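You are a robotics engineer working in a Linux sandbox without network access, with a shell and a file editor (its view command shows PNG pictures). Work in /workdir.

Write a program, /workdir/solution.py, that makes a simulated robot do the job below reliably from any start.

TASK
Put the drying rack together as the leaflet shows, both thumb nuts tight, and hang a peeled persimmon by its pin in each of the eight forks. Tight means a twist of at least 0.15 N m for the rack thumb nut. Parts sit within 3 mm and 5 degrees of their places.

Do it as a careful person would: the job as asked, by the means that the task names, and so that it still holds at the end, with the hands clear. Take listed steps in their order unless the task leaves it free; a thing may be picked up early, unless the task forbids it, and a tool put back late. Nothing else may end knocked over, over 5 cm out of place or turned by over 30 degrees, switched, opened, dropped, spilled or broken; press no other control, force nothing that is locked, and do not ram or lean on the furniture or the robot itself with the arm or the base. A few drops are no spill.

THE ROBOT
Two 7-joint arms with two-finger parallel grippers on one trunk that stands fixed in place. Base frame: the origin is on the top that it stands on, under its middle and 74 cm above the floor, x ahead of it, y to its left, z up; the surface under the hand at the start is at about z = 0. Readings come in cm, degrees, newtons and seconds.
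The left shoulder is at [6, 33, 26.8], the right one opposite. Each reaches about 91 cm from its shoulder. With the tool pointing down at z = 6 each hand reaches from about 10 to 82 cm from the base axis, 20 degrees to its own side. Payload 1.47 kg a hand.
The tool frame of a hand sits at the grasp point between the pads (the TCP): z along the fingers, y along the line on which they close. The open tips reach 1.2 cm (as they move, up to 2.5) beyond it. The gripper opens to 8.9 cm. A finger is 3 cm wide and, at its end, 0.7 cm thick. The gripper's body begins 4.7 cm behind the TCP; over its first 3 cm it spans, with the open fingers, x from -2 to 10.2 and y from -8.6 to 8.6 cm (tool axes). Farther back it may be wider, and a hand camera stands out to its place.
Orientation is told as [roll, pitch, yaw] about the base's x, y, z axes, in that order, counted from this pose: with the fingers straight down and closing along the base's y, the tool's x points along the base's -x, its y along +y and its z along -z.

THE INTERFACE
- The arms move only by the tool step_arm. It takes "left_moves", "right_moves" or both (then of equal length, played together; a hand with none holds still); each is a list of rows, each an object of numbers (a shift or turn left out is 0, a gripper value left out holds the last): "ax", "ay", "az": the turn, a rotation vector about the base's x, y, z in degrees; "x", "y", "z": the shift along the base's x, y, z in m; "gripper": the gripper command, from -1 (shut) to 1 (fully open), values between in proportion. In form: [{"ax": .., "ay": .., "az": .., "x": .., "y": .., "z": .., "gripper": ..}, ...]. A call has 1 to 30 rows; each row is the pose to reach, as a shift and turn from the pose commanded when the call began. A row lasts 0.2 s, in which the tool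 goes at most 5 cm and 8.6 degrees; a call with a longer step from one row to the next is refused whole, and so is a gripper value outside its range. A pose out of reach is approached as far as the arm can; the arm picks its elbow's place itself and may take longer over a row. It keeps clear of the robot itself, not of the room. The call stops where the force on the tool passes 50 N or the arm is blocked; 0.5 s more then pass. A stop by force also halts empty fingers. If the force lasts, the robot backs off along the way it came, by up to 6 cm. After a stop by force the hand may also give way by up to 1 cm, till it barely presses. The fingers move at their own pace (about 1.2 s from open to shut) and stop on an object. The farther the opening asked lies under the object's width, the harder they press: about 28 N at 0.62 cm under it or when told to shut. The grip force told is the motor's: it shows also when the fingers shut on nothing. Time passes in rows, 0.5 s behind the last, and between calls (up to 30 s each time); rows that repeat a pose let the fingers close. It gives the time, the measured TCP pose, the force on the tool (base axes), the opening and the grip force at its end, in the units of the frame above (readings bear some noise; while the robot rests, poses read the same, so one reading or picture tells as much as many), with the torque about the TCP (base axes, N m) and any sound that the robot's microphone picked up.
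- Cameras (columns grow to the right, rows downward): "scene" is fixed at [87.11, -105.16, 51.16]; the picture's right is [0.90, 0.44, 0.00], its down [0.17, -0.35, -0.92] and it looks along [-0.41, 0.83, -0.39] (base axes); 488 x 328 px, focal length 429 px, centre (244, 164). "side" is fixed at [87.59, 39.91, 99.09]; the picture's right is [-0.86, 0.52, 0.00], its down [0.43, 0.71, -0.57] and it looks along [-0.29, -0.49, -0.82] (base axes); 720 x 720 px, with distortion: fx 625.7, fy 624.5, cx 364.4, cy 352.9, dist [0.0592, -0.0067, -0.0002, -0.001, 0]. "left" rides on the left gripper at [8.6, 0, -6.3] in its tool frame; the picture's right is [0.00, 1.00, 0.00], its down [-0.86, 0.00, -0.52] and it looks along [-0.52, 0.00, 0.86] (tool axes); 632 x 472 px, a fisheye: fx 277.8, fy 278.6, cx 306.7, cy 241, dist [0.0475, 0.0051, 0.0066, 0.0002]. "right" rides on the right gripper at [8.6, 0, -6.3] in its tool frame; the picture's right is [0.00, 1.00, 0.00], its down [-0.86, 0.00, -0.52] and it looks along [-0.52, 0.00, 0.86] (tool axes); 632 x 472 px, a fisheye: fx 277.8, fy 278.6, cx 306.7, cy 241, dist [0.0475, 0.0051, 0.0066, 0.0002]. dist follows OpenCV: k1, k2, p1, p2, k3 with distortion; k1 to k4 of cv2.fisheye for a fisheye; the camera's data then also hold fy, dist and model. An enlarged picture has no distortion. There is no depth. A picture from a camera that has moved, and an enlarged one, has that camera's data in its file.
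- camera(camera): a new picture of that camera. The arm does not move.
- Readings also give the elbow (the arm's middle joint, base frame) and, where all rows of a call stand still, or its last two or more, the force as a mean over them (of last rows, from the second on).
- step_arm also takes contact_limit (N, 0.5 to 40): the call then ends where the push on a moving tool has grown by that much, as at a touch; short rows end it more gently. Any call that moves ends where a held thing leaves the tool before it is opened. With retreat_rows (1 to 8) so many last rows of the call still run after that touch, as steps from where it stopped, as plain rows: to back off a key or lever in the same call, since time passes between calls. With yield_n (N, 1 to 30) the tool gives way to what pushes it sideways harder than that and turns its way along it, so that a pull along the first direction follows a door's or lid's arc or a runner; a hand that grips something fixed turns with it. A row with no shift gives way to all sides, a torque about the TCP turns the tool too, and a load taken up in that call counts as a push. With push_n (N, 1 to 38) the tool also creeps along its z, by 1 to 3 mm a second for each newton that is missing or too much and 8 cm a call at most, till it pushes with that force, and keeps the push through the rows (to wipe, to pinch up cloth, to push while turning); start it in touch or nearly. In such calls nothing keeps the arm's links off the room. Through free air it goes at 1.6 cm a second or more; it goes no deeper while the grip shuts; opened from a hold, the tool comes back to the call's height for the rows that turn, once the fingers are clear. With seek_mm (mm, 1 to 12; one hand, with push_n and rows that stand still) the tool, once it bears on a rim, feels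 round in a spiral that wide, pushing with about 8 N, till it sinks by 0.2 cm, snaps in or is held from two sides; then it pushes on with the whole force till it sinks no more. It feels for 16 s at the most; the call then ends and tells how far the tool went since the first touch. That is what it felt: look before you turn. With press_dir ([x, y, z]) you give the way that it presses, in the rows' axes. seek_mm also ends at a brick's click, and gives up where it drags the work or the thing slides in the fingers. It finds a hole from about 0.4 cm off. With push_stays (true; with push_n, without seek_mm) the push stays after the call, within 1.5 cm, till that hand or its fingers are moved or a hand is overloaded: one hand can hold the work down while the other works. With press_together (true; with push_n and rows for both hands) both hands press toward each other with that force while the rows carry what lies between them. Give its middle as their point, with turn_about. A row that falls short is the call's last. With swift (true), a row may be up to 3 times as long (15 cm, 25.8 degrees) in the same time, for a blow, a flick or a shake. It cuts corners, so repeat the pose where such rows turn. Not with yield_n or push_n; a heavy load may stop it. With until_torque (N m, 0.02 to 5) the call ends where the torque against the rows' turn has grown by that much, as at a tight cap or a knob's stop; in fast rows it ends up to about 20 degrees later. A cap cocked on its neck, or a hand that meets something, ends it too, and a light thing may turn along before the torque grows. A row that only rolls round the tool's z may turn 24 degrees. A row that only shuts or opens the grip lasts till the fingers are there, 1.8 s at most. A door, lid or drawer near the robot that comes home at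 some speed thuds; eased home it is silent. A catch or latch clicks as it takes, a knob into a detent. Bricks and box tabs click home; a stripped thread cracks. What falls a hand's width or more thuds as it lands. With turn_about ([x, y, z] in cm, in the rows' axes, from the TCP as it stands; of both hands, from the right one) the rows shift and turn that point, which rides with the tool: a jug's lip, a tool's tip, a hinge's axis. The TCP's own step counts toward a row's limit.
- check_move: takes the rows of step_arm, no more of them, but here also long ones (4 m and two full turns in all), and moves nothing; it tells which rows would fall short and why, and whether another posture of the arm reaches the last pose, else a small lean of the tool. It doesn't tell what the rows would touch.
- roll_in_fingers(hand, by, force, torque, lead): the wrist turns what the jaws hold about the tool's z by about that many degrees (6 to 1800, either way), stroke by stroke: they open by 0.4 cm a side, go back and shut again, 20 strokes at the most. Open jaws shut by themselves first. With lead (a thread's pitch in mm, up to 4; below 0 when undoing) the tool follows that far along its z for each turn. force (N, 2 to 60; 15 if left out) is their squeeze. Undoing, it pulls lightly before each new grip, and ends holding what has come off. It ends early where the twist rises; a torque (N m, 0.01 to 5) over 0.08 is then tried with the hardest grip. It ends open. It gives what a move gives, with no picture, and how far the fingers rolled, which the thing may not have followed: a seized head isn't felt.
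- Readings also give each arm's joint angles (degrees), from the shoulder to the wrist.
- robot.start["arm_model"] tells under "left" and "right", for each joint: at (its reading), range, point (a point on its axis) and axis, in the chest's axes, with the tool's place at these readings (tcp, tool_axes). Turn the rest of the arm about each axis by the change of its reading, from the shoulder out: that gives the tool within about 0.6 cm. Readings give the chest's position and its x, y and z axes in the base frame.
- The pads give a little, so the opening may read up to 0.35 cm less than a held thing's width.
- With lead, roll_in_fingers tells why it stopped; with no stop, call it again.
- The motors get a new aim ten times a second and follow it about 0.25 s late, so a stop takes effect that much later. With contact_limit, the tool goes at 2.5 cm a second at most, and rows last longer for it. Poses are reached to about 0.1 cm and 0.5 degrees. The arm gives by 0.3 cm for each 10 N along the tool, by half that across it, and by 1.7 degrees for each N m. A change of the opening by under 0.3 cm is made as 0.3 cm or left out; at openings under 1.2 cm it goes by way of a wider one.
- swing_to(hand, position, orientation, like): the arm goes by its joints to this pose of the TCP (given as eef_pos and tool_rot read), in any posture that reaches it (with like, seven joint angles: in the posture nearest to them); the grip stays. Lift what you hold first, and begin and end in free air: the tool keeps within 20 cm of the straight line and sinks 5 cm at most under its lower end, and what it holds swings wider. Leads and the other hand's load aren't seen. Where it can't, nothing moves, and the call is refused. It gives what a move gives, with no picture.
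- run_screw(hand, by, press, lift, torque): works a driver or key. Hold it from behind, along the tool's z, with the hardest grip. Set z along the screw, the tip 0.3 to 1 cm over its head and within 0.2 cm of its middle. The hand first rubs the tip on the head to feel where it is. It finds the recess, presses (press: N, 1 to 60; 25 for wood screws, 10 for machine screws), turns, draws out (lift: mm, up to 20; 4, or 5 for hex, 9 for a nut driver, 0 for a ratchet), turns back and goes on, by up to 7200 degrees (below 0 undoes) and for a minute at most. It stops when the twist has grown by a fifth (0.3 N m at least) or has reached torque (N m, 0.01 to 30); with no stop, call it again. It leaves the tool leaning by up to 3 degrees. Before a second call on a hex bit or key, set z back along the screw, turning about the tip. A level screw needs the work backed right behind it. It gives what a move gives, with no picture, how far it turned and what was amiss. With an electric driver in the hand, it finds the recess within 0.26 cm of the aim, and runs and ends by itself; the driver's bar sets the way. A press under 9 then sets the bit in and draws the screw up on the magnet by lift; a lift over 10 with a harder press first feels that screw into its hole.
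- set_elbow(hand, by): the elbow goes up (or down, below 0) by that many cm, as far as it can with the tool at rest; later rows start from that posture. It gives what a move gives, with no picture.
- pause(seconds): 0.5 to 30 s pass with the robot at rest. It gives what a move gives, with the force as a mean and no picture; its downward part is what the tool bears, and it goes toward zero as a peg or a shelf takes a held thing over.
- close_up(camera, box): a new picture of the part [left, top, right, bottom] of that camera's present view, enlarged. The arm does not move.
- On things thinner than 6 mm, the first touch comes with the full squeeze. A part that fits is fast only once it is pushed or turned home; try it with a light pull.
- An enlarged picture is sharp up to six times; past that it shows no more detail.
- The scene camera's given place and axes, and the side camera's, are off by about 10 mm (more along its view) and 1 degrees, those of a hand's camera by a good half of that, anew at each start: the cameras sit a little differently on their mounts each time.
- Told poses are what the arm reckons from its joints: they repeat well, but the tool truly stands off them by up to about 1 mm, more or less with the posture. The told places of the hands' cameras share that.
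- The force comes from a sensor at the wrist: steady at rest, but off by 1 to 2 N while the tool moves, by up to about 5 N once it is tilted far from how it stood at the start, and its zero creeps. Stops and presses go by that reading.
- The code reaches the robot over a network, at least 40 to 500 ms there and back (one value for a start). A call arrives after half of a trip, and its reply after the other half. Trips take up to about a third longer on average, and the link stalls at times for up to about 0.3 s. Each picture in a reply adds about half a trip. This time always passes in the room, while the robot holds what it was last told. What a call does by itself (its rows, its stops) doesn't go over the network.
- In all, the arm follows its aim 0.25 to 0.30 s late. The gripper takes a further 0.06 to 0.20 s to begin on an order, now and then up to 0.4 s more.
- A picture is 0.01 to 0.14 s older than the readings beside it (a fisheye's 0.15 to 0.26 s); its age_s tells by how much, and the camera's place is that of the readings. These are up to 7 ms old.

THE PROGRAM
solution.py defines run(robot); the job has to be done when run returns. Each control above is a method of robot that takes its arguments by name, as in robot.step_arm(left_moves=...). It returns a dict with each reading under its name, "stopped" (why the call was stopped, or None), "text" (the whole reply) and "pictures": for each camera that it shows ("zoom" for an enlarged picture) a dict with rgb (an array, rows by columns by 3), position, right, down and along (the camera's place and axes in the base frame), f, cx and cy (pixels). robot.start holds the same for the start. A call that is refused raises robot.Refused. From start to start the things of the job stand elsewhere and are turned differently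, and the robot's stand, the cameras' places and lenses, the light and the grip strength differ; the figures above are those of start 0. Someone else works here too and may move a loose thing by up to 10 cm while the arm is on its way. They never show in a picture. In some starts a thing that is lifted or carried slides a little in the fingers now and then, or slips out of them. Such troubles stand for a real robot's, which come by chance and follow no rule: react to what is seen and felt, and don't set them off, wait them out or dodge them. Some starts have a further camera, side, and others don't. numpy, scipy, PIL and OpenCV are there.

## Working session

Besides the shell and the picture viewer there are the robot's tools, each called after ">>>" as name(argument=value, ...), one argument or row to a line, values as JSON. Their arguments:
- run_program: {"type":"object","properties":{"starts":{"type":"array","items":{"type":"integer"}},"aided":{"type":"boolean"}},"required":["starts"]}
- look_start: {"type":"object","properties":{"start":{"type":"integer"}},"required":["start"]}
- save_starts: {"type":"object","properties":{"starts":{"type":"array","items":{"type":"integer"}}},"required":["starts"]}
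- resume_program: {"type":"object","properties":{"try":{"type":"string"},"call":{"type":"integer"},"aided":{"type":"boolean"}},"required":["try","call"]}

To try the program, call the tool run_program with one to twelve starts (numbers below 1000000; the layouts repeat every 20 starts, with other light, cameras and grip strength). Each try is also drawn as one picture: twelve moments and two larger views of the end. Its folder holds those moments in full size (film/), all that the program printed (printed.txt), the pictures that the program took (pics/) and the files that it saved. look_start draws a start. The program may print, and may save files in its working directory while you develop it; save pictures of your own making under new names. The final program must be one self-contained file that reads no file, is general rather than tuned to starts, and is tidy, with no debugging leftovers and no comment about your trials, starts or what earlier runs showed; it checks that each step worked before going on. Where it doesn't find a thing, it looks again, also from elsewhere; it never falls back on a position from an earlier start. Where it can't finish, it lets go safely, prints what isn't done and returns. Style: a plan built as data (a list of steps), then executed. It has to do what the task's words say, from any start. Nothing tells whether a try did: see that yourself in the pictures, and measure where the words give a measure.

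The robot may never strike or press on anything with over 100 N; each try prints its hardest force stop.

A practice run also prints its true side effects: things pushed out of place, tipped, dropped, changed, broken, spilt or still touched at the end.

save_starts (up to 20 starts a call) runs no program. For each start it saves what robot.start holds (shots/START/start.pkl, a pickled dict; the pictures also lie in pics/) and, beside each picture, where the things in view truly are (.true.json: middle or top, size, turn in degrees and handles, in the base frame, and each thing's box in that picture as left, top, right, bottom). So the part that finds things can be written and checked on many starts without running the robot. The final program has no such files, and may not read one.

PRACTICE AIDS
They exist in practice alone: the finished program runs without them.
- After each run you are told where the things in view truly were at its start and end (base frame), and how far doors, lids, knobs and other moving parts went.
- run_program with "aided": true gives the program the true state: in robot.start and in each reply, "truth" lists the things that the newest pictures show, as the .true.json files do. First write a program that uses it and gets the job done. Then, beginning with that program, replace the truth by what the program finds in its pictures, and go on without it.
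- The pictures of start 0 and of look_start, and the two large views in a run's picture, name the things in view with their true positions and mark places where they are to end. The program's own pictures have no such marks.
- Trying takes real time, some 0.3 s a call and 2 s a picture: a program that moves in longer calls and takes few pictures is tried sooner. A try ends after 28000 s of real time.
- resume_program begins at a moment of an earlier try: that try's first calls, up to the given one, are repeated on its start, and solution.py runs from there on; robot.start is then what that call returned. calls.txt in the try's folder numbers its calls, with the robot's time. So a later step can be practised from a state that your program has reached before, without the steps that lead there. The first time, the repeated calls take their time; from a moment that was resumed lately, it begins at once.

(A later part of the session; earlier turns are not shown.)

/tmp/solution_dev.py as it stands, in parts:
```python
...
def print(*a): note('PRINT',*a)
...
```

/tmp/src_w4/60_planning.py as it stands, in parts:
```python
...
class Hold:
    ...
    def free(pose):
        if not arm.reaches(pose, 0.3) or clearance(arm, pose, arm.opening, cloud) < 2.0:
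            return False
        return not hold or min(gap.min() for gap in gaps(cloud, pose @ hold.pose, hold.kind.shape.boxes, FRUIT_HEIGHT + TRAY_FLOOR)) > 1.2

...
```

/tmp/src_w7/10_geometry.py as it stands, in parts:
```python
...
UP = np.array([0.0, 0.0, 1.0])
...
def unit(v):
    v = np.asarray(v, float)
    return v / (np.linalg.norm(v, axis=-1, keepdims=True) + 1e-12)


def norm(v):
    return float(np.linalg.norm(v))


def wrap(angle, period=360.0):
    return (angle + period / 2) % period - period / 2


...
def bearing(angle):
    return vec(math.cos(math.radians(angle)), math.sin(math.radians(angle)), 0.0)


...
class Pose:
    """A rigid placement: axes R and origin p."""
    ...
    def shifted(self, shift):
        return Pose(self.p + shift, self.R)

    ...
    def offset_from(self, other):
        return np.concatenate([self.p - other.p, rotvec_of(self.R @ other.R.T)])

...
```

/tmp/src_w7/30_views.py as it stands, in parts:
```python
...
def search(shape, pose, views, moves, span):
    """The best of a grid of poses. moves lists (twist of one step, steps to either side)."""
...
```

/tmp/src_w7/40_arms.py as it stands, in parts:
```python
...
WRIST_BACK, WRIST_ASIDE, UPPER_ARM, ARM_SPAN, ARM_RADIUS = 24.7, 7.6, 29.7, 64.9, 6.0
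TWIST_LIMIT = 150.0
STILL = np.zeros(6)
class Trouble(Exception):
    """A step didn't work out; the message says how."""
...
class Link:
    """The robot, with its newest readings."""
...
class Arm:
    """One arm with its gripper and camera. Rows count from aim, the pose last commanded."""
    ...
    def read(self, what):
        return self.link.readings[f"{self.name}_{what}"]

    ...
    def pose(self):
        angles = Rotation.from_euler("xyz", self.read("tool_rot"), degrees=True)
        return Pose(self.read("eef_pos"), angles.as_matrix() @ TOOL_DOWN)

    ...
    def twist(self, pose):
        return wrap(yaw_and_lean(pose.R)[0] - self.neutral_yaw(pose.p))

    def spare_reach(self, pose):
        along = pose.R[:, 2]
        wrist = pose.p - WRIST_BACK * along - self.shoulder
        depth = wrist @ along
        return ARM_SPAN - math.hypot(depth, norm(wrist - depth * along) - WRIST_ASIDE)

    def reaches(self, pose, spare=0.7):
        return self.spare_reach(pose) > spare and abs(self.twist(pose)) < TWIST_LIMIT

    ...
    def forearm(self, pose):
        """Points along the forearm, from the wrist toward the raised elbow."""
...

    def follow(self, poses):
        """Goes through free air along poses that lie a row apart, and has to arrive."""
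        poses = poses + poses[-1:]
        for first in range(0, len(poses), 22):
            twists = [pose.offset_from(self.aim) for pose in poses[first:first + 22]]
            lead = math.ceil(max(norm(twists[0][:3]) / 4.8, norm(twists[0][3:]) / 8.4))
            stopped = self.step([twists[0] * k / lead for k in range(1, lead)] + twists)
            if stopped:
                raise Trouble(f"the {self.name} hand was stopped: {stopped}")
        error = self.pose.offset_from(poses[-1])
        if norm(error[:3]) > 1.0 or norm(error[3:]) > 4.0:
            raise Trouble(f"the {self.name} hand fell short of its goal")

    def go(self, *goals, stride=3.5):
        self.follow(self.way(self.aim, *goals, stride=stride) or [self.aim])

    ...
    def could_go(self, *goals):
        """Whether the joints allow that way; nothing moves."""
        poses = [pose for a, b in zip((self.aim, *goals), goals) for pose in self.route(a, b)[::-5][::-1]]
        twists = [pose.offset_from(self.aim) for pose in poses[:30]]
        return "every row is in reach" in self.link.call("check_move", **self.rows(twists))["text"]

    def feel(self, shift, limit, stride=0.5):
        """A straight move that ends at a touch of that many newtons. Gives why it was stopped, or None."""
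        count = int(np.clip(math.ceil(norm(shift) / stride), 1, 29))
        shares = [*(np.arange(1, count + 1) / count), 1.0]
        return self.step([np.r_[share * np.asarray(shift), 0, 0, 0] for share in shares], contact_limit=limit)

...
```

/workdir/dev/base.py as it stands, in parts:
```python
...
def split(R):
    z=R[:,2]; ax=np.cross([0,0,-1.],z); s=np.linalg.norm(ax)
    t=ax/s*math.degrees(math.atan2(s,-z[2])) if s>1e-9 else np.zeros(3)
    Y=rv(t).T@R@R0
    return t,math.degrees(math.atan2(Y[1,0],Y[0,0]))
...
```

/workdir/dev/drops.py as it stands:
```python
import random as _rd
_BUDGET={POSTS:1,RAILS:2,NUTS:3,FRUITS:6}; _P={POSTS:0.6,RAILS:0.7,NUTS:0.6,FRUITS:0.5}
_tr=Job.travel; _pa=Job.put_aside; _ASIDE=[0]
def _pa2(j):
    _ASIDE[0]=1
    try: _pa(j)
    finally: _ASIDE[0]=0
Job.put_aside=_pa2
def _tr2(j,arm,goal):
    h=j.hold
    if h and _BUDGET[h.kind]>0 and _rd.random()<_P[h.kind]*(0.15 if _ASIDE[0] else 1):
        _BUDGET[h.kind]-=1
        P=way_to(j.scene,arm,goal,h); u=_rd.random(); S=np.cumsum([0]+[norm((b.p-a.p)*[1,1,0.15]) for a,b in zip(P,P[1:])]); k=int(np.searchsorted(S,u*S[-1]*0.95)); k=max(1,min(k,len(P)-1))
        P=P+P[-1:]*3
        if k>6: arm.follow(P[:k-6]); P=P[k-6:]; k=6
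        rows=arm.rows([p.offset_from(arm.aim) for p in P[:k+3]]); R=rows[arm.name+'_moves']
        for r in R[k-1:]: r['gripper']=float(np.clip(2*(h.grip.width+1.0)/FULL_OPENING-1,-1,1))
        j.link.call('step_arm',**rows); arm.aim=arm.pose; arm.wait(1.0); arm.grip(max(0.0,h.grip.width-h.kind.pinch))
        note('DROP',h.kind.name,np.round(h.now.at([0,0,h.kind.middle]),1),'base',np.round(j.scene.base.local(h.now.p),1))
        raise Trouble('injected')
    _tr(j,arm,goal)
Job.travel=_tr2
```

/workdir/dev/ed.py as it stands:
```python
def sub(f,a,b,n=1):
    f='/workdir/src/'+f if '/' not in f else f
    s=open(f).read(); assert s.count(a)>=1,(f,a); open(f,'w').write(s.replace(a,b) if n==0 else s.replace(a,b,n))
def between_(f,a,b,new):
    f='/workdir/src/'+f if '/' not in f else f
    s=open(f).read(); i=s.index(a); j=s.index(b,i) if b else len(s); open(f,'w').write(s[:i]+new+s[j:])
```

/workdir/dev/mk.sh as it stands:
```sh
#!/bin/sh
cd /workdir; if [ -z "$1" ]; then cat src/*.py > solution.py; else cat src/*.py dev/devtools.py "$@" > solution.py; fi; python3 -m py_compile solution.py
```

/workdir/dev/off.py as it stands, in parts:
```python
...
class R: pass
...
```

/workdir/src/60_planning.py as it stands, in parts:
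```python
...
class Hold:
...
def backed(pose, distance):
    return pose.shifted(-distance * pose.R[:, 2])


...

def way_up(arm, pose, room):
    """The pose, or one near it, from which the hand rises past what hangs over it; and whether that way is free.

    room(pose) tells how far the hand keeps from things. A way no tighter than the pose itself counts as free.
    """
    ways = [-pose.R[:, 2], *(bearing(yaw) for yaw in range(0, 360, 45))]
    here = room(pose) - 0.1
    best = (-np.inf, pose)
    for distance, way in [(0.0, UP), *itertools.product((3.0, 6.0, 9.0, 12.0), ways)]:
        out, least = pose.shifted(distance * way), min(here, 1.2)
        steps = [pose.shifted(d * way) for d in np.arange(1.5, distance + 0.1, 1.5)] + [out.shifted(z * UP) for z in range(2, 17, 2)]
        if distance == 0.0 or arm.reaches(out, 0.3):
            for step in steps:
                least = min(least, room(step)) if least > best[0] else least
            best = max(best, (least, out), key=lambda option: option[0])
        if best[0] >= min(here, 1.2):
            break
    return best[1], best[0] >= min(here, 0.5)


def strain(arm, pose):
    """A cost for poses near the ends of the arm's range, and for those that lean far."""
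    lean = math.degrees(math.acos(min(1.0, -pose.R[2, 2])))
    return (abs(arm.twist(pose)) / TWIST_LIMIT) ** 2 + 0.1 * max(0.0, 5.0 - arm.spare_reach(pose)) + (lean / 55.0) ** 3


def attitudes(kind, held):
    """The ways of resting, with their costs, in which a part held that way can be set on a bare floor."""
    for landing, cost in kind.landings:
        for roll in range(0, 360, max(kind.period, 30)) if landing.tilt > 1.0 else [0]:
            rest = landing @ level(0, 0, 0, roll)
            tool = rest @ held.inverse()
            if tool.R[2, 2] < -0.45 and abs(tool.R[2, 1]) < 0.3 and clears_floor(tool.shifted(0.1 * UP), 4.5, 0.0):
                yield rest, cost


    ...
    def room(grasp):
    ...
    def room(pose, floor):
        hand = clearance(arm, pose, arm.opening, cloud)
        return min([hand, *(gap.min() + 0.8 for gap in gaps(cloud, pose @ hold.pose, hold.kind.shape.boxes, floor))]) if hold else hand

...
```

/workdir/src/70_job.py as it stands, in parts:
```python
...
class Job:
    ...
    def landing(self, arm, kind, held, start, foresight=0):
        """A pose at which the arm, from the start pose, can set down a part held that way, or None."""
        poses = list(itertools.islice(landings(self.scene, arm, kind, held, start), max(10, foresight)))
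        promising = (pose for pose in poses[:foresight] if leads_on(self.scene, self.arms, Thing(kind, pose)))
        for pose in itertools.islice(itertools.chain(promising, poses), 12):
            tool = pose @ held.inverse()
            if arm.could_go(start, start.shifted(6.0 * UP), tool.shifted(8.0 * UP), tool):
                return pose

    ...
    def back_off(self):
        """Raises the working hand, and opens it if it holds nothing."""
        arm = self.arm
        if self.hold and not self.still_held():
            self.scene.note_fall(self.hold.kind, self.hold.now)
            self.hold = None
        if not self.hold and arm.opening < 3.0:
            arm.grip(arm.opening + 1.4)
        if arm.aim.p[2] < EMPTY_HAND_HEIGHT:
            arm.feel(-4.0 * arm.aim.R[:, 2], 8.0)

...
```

>>> run_program(
  starts=[0,1,2],
  aided=true,
)

```text
start 0: the program ran to its end; ended at 319 s after 910 calls; force stops 0; side effects: none; picture: runs/031_start0/film.png
truly, at the start (base frame, cm): drying rack base middle [49.8, -7.7, 2.4], turned 82.0 degrees; rack post middle [41.5, -42.5, 7.1], turned 90.0 degrees; rack post middle [41.5, -33.5, 7.1], turned 90.0 degrees; fork rail middle [58.3, 27.8, 2.3], turned -5.0 degrees; peeled persimmon middle [62.5, -46.2, 3.8], turned 90.0 degrees; peeled persimmon middle [62.5, -38.0, 3.8], turned 127.0 degrees; peeled persimmon middle [62.5, -29.8, 3.8], turned 164.0 degrees; peeled persimmon middle [53.5, -46.2, 3.8], turned -159.0 degrees; peeled persimmon middle [53.5, -38.0, 3.8], turned -122.0 degrees; peeled persimmon middle [53.5, -29.8, 3.8], turned -85.0 degrees; peeled persimmon middle [63.8, 16.4, 3.8], turned -89.0 degrees; peeled persimmon middle [54.9, 15.0, 3.8], turned -10.0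 degrees; rack thumb nut middle [47.3, 17.4, 1.5], turned 8.0 degrees; rack thumb nut middle [42.1, 11.0, 1.5], turned -29.0 degrees; drying rack leaflet middle [23.7, 2.9, 13.3], turned 89.0 degrees; fork rail tray middle [52.8, 22.0, 0.8], turned 91.0 degrees
truly, at the end (base frame, cm): drying rack base middle [49.8, -7.7, 2.4], turned 82.0 degrees; rack post middle [41.5, -42.5, 7.1], turned 90.0 degrees; rack post middle [41.5, -33.5, 7.1], turned 90.0 degrees; fork rail middle [58.3, 27.8, 2.3], turned -5.0 degrees; peeled persimmon middle [62.5, -46.2, 3.8], turned 90.0 degrees; peeled persimmon middle [62.5, -38.0, 3.8], turned 127.0 degrees; peeled persimmon middle [62.5, -29.8, 3.8], turned 164.0 degrees; peeled persimmon middle [53.5, -46.2, 3.8], turned -159.0 degrees; peeled persimmon middle [53.5, -38.0, 3.8], turned -122.0 degrees; peeled persimmon middle [53.5, -29.8, 3.8], turned -85.0 degrees; peeled persimmon middle [63.8, 16.4, 3.8], turned -89.0 degrees; peeled persimmon middle [54.9, 15.0, 3.8], turned -10.0 degrees; rack thumb nut middle [47.3, 17.4, 1.5], turned 8.0 degrees; rack thumb nut middle [42.1, 11.0, 1.5], turned -29.0 degrees; patchwork cloth middle [32.0, 48.3, 2.4], its own corners [[31.7, 49.5, 0.6], [35.0, 59.9, 0.6], [29.1, 44.7, 3.1], [35.2, 43.0, 1.4]], 15% lying open; flat bamboo basket middle [34.5, 49.5, 1.8], turned 90.0 degrees

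start 1: the program ran to its end; ended at 165 s after 910 calls; force stops 0; side effects: none; picture: runs/031_start1/film.png
truly, at the start (base frame, cm): drying rack base middle [48.2, -6.8, 2.4], turned 90.0 degrees; rack post middle [43.0, -40.5, 7.1], turned 85.0 degrees; rack post middle [43.7, -31.6, 7.1], turned 85.0 degrees; fork rail middle [52.5, 27.0, 2.3], turned -180.0 degrees; peeled persimmon middle [63.6, -46.0, 3.8], turned 85.0 degrees; peeled persimmon middle [64.3, -37.8, 3.8], turned 122.0 degrees; peeled persimmon middle [67.4, -29.3, 3.8], turned -146.0 degrees; peeled persimmon middle [54.6, -45.2, 3.8], turned -164.0 degrees; peeled persimmon middle [55.3, -37.1, 3.8], turned -127.0 degrees; peeled persimmon middle [56.0, -28.9, 3.8], turned -90.0 degrees; peeled persimmon middle [63.0, 15.0, 3.8], turned -48.0 degrees; peeled persimmon middle [54.5, 15.0, 3.8], turned -11.0 degrees; rack thumb nut middle [48.5, 15.0, 1.5], turned 86.0 degrees; rack thumb nut middle [38.4, 14.0, 1.5], turned 63.0 degrees; fork rail tray middle [52.5, 22.0, 0.8], turned 90.0 degrees; persimmon tray middle [54.3, -37.0, 1.3], turned 85.0 degrees
truly, at the end (base frame, cm): drying rack base middle [48.2, -6.8, 2.4], turned 90.0 degrees; rack post middle [43.0, -40.5, 7.1], turned 85.0 degrees; rack post middle [43.7, -31.6, 7.1], turned 85.0 degrees; fork rail middle [52.5, 27.0, 2.3], turned -180.0 degrees; peeled persimmon middle [63.6, -46.0, 3.8], turned 85.0 degrees; peeled persimmon middle [64.3, -37.8, 3.8], turned 122.0 degrees; peeled persimmon middle [67.4, -29.3, 3.8], turned -146.0 degrees; peeled persimmon middle [54.6, -45.2, 3.8], turned -164.0 degrees; peeled persimmon middle [55.3, -37.1, 3.8], turned -127.0 degrees; peeled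 persimmon middle [56.0, -28.9, 3.8], turned -90.0 degrees; peeled persimmon middle [63.0, 15.0, 3.8], turned -48.0 degrees; peeled persimmon middle [54.5, 15.0, 3.8], turned -11.0 degrees; rack thumb nut middle [48.5, 15.0, 1.5], turned 86.0 degrees; rack thumb nut middle [38.4, 14.0, 1.5], turned 63.0 degrees; patchwork cloth middle [32.0, 48.3, 2.4], its own corners [[31.7, 49.5, 0.6], [35.0, 59.9, 0.6], [29.1, 44.7, 3.1], [35.2, 43.0, 1.4]], 15% lying open; flat bamboo basket middle [34.5, 49.5, 1.8], turned 90.0 degrees

start 2: the program ran to its end; ended at 82 s after 910 calls; force stops 0; side effects: none; picture: runs/031_start2/film.png
truly, at the start (base frame, cm): drying rack base middle [51.8, -4.5, 2.4], turned 176.0 degrees; rack post middle [41.5, -42.5, 7.1], turned 90.0 degrees; rack post middle [41.5, -33.5, 7.1], turned 90.0 degrees; fork rail middle [52.0, 27.4, 2.3], turned -179.0 degrees; peeled persimmon middle [62.5, -46.2, 3.8], turned 90.0 degrees; peeled persimmon middle [62.5, -38.0, 3.8], turned 127.0 degrees; peeled persimmon middle [66.8, -21.9, 3.3], turned 14.0 degrees; peeled persimmon middle [53.5, -46.2, 3.8], turned -159.0 degrees; peeled persimmon middle [53.5, -38.0, 3.8], turned -122.0 degrees; peeled persimmon middle [53.5, -29.8, 3.8], turned -85.0 degrees; peeled persimmon middle [62.7, 15.5, 3.8], turned -47.0 degrees; peeled persimmon middle [54.2, 15.4, 3.8], turned -10.0 degrees; rack thumb nut middle [47.7, 14.1, 1.5], turned -91.0 degrees; rack thumb nut middle [39.6, 12.3, 1.5], turned -151.0 degrees; fork rail tray middle [52.1, 22.4, 0.8], turned 91.0 degrees; drying rack leaflet middle [24.2, -6.5, 13.3], turned 92.0 degrees
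truly, at the end (base frame, cm): drying rack base middle [51.8, -4.5, 2.4], turned 176.0 degrees; rack post middle [41.5, -42.5, 7.1], turned 90.0 degrees; rack post middle [41.5, -33.5, 7.1], turned 90.0 degrees; fork rail middle [52.0, 27.4, 2.3], turned -179.0 degrees; peeled persimmon middle [62.5, -46.2, 3.8], turned 90.0 degrees; peeled persimmon middle [62.5, -38.0, 3.8], turned 127.0 degrees; peeled persimmon middle [66.8, -21.9, 3.3], turned 14.0 degrees; peeled persimmon middle [53.5, -46.2, 3.8], turned -159.0 degrees; peeled persimmon middle [53.5, -38.0, 3.8], turned -122.0 degrees; peeled persimmon middle [53.5, -29.8, 3.8], turned -85.0 degrees; peeled persimmon middle [62.7, 15.5, 3.8], turned -47.0 degrees; peeled persimmon middle [54.2, 15.4, 3.8], turned -10.0 degrees; rack thumb nut middle [47.7, 14.1, 1.5], turned -91.0 degrees; rack thumb nut middle [39.6, 12.3, 1.5], turned -151.0 degrees; patchwork cloth middle [32.0, 48.3, 2.4], its own corners [[31.7, 49.5, 0.6], [35.0, 59.9, 0.6], [29.1, 44.7, 3.1], [35.2, 43.0, 1.4]], 15% lying open; flat bamboo basket middle [34.5, 49.5, 1.8], turned 90.0 degrees
```

```bash
cd /workdir; cat > /tmp/t8.py <<'E'
exec(open('/workdir/dev/off.py').read())
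import re,matplotlib
r=R(); r.start=pickle.load(open('/workdir/shots/0/start.pkl','rb')); arm=Arm(Link(r),'left')
D=[x for s in range(3) for x in pickle.load(open(f'/workdir/runs/031_start{s}/probe.pkl','rb'))]
def why(t):
    m=re.search(r'\(row \d+: ([^;(]*)',t); return 'ok' if 'every row' in t else m.group(1).strip()
Y=np.array([why(d[3]) for d in D]); P=[Pose(d[0],d[1]) for d in D]
lean=np.array([round(math.degrees(math.acos(min(1,-p.R[2,2])))) for p in P])
if __name__=='__main__':
    for l in (0,15,30,45,60): print(l,collections.Counter(Y[lean==l].tolist()).most_common(7))
E
python3 -c "import matplotlib; print(matplotlib.__version__)"; python3 -c "import sklearn"; sed -i 's/import re,matplotlib/import re/' /tmp/t8.py; python3 /tmp/t8.py
```

```text
0 [('ok', 267), ('joint 7 at its end', 9), ("the arm would meet the robot's body", 6), ('the arm is stretched', 6)]
15 [('ok', 392), ('the arm is stretched', 10), ("the arm would meet the robot's body", 8), ('joint 7 at its end', 7)]
30 [('ok', 764), ('joint 7 at its end', 24), ("the arm would meet the robot's body", 16), ('the arm is stretched', 12), ('joint 2, 4 at its end', 5), ('joint 4 at its end', 3), ('the arm would meet the other arm', 1)]
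45 [('ok', 721), ("the arm would meet the robot's body", 19), ('the arm is stretched', 13), ('joint 2, 4 at its end', 11), ('joint 7 at its end', 9), ('joint 4 at its end', 5), ('the arm would meet the other arm', 4)]
60 [('ok', 343), ("the arm would meet the robot's body", 12), ('joint 2, 4 at its end', 8), ('joint 4 at its end', 6), ('the arm would meet the other arm', 6), ('joint 7 at its end', 6), ('the arm is stretched', 4)]Traceback (most recent call last):
  File "<string>", line 1, in <module>
    import matplotlib; print(matplotlib.__version__)
    ^^^^^^^^^^^^^^^^^
ModuleNotFoundError: No module named 'matplotlib'
Traceback (most recent call last):
  File "<string>", line 1, in <module>
    import sklearn
ModuleNotFoundError: No module named 'sklearn'
```

```bash
cd /workdir; cat > /tmp/t9.py <<'E'
__name__='x'; exec(open('/tmp/t8.py').read())
def feats(p):
    F=arm.forearm(p); w,e=F[0],F[-1]; f=unit(w-e); z=p.R[:,2]
    loc=f@p.R
    back=p.p-24.7*z
    return [w[0],w[1],w[2],norm(w-arm.shoulder),math.degrees(math.acos(f@z)),wrap(math.degrees(math.atan2(loc[1],loc[0]))),arm.twist(p),back[0],arm.spare_reach(p),arm.spare_reach(p.shifted(12*UP))]
X=np.array([feats(p) for p in P]); names='wx wy wz wdist bend roll twist backx spare spare12'.split()
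np.set_printoptions(precision=0)
for k in sorted(set(Y)):
    print(k,(Y==k).sum())
    for j,n in enumerate(names):
        v=X[Y==k,j]; v=np.abs(v) if n in('roll','twist') else v
        if (Y==k).sum()>9: print('    ',n,np.percentile(v,[0,5,25,50,75,95,100]))
E
python3 /tmp/t9.py
```

```text
joint 2, 4 at its end 24
     wx [ 4.  7. 10. 11. 13. 15. 16.]
     wy [27. 27. 29. 32. 34. 38. 39.]
     wz [17. 18. 21. 23. 25. 30. 30.]
     wdist [ 1.  3.  7.  8.  9. 11. 14.]
     bend [10. 12. 33. 42. 58. 84. 88.]
     roll [ 17.  18.  51.  87. 144. 155. 162.]
     twist [  6.   8.  22.  64. 107. 126. 144.]
     backx [ 8.  9. 12. 14. 18. 21. 22.]
     spare [51. 54. 56. 57. 58. 62. 64.]
     spare12 [48. 48. 53. 56. 59. 63. 63.]
joint 2, 7 at its end 1
joint 4 at its end 14
     wx [ 4.  7. 10. 12. 13. 14. 15.]
     wy [25. 25. 27. 29. 31. 34. 36.]
     wz [21. 21. 22. 24. 27. 29. 30.]
     wdist [ 4.  5.  8.  9. 10. 10. 10.]
     bend [15. 21. 39. 60. 61. 76. 80.]
     roll [ 37.  38.  73. 127. 147. 177. 178.]
     twist [  2.   8.  20.  65.  90. 124. 133.]
     backx [ 6.  8. 11. 14. 18. 21. 21.]
     spare [55. 55. 55. 56. 57. 60. 60.]
     spare12 [48. 49. 51. 55. 58. 61. 63.]
joint 4, 7 at its end 2
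joint 7 at its end 55
     wx [18. 26. 38. 45. 52. 58. 63.]
     wy [-21. -15.  -6.   0.   5.  15.  17.]
     wz [17. 19. 25. 28. 32. 36. 37.]
     wdist [26. 32. 48. 55. 58. 62. 64.]
     bend [ 11.  20.  45.  68.  87. 107. 117.]
     roll [ 10.  72. 123. 136. 158. 177. 180.]
     twist [106. 112. 119. 130. 144. 149. 149.]
     backx [20. 29. 42. 49. 57. 63. 69.]
     spare [ 1.  3.  6. 10. 17. 33. 39.]
     spare12 [-2.  1.  5.  9. 15. 30. 37.]
ok 2487
     wx [ 6. 18. 29. 39. 50. 61. 70.]
     wy [-27. -12.   4.  18.  30.  46.  62.]
     wz [10. 19. 25. 29. 32. 37. 40.]
     wdist [10. 19. 32. 43. 52. 60. 64.]
     bend [  1.  20.  43.  62.  81. 107. 133.]
     roll [  0.   8.  41.  83. 124. 165. 180.]
     twist [  0.   7.  33.  69. 106. 141. 150.]
     backx [ 6. 23. 34. 45. 56. 67. 77.]
     spare [ 1.  5. 13. 22. 33. 46. 55.]
     spare12 [-0.  3. 11. 20. 30. 43. 57.]
the arm is stretched 45
     wx [18. 29. 49. 56. 62. 69. 69.]
     wy [-29. -26. -10.  -2.   7.  35.  44.]
     wz [19. 20. 30. 33. 36. 38. 39.]
     wdist [50. 55. 62. 63. 64. 64. 64.]
     bend [ 20.  37.  85.  99. 109. 126. 131.]
     roll [  0.   5.  32.  95. 133. 173. 177.]
     twist [  0.   5.  37.  89. 126. 135. 146.]
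     backx [22. 32. 53. 62. 69. 76. 76.]
     spare [ 1.  1.  1.  2.  2. 10. 15.]
     spare12 [-2. -2. -1. -1. -0. 10. 15.]
the arm would meet the other arm 11
     wx [ 9. 10. 12. 14. 14. 15. 15.]
     wy [-31. -29. -27. -22. -16. -14. -14.]
     wz [17. 18. 21. 24. 28. 30. 32.]
     wdist [47. 48. 50. 56. 60. 63. 64.]
     bend [ 57.  60.  67.  90. 101. 112. 113.]
     roll [  7.  16.  70.  78.  85. 141. 144.]
     twist [ 17.  18.  22.  49.  79. 107. 115.]
     backx [12. 12. 13. 15. 17. 18. 18.]
     spare [ 1.  2.  5.  9. 15. 17. 18.]
     spare12 [-0.  0.  4.  9. 13. 17. 17.]
the arm would meet the robot's body 61
     wx [ 7.  8. 18. 23. 30. 51. 63.]
     wy [-27. -21.  -6.   4.  17.  30.  38.]
     wz [19. 21. 25. 29. 32. 38. 39.]
     wdist [ 2. 12. 26. 35. 50. 61. 63.]
     bend [ 14.  30.  46.  59.  79. 124. 133.]
     roll [ 25.  63.  90. 120. 138. 160. 168.]
     twist [ 12.  40. 113. 127. 140. 149. 150.]
     backx [ 8. 10. 21. 28. 34. 55. 67.]
     spare [ 2.  4. 15. 30. 39. 53. 62.]
     spare12 [ 0.  3. 14. 28. 35. 54. 60.]
```

```bash
cd /workdir; cat > /tmp/e3.py <<'E'
exec(open('/workdir/dev/ed.py').read())
between_('60_planning.py','def way_up(','def attitudes(','''def way_up(arm, pose, room):
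    """The pose, or one near it, from which the hand rises past what hangs over it; and whether that way is free.

    room(pose) tells how far the hand keeps from things. A way no tighter than the pose itself counts as free.
    """
    ways = [-pose.R[:, 2], *(bearing(yaw) for yaw in range(0, 360, 45))]
    here = room(pose) - 0.1
    most, best = -np.inf, pose
    for distance, way in [(0.0, UP), *itertools.product((3.0, 6.0, 9.0, 12.0), ways)]:
        out, least = pose.shifted(distance * way), min(here, 1.2)
        if distance and not arm.reaches(out, 0.3):
            continue
        steps = [pose.shifted(d * way) for d in np.arange(1.5, distance + 0.1, 1.5)]
        for step in steps + [out.shifted(z * UP) for z in range(2, 17, 2)]:
            least = min(least, room(step)) if least > most else least
        if least > most and (not distance or pose is not arm.aim or arm.could_go(out)):
            most, best = least, out
        if most >= min(here, 1.2):
            break
    return best, most >= min(here, 0.5)


def strain(arm, pose):
    """A cost for poses near the ends of the arm's range, for those that lean far, and for a wrist near the trunk."""
    lean = math.degrees(math.acos(min(1.0, -pose.R[2, 2])))
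    near_trunk = max(0.0, min(WRIST_AHEAD, pose.p[0]) - backed(pose, WRIST_BACK).p[0])
    return ((abs(arm.twist(pose)) / TWIST_LIMIT) ** 2 + 0.1 * max(0.0, 5.0 - arm.spare_reach(pose))
            + (lean / 55.0) ** 3 + 0.4 * near_trunk)


''')
sub('40_arms.py','TWIST_LIMIT = 150.0','TWIST_LIMIT, WRIST_AHEAD = 150.0, 26.0')
between_('40_arms.py','    def follow(self','    def go(self','''    def follow(self, poses):
        """Goes through free air along poses that lie a row apart, and has to arrive."""
        poses = poses + poses[-1:]
        for first in range(0, len(poses), 22):
            stretch, slack = poses[first:first + 22], 1.0 if first + 22 >= len(poses) else 3.0
            twists = [pose.offset_from(self.aim) for pose in stretch]
            lead = math.ceil(max(norm(twists[0][:3]) / 4.8, norm(twists[0][3:]) / 8.4))
            if stopped := self.step([twists[0] * k / lead for k in range(1, lead)] + twists):
                raise Trouble(f"the {self.name} hand was stopped: {stopped}")
            error = self.pose.offset_from(stretch[-1])
            if norm(error[:3]) > slack or norm(error[3:]) > 4.0 * slack:
                raise Trouble(f"the {self.name} hand fell short of its goal")

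''')
sub('70_job.py','tool.shifted(8.0 * UP), tool):','tool.shifted(8.0 * UP), tool, backed(tool, 6.0)):')
sub('70_job.py','''            arm.feel(-4.0 * arm.aim.R[:, 2], 8.0)''','''            arm.feel(-4.0 * arm.aim.R[:, 2] if arm.could_go(backed(arm.aim, 4.0)) else 4.0 * UP, 8.0)''')
E
python3 /tmp/e3.py; grep -n "def could_go" -A6 src/40_arms.py; cat runs/0{26,27,29,30}_start*/log.txt | grep "out of reach, approached" | sed -E 's/.*\(row [0-9]+: //' | sed -E 's/short by ([0-9]+)\.[0-9] cm and ([0-9]+)\.[0-9]/\1 \2/' | sort | uniq -c | sort -rn | head
```

```text
203:    def could_go(self, *goals):
204-        """Whether the joints allow that way; nothing moves."""
205-        poses = [pose for a, b in zip((self.aim, *goals), goals) for pose in self.route(a, b)[::-5][::-1]]
206-        twists = [pose.offset_from(self.aim) for pose in poses[:30]]
207-        return "every row is in reach" in self.link.call("check_move", **self.rows(twists))["text"]
208-
209-    def feel(self, shift, limit, stride=0.5):
      5 the arm would meet the robot's body; 2 0 degrees)
      4 the arm would meet the robot's body; 0 0 degrees)
      2 joint 5 at its end (1 is at the shoulder); 0 0 degrees)
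      1 the arm would meet the robot's body; 3 7 degrees)
      1 the arm would meet the robot's body; 1 7 degrees)
      1 the arm would meet the robot's body; 0 7 degrees)
      1 the arm is stretched; 0 0 degrees) | the right upper arm leant on something, up to 5 N
      1 joint 6, 7 at its end (1 is at the shoulder); 0 9 degrees)
      1 joint 6, 7 at its end (1 is at the shoulder); 0 8 degrees)
      1 joint 6, 7 at its end (1 is at the shoulder); 0 0 degrees)
```

```bash
cd /workdir; sed -i 's/_BUDGET={POSTS:1,RAILS:2,NUTS:3,FRUITS:6}; _P={POSTS:0.6,RAILS:0.7,NUTS:0.6,FRUITS:0.5}/_BUDGET={POSTS:1,RAILS:1,NUTS:2,FRUITS:3}; _P={POSTS:0.4,RAILS:0.5,NUTS:0.7,FRUITS:0.35}/' dev/drops.py; dev/mk.sh dev/trace.py dev/drops.py; timeout 300 python3 /tmp/t5.py 25 13
```

```text
13 [62. 23.  1.] l0>(44,12)t180 l60>(53,19)t90 l15>(41,19)t15 OK 6s
13 [ 37. -10.   1.] STUCK 3s
13 [47. -4.  3.] l45>(44,12)t180 l60>(53,19)t90 l15>(41,19)t15 OK 6s
13 [60. -5.  1.] r15>(44,12)t180 l60>(53,19)t90 l15>(41,19)t15 OK 8s
```

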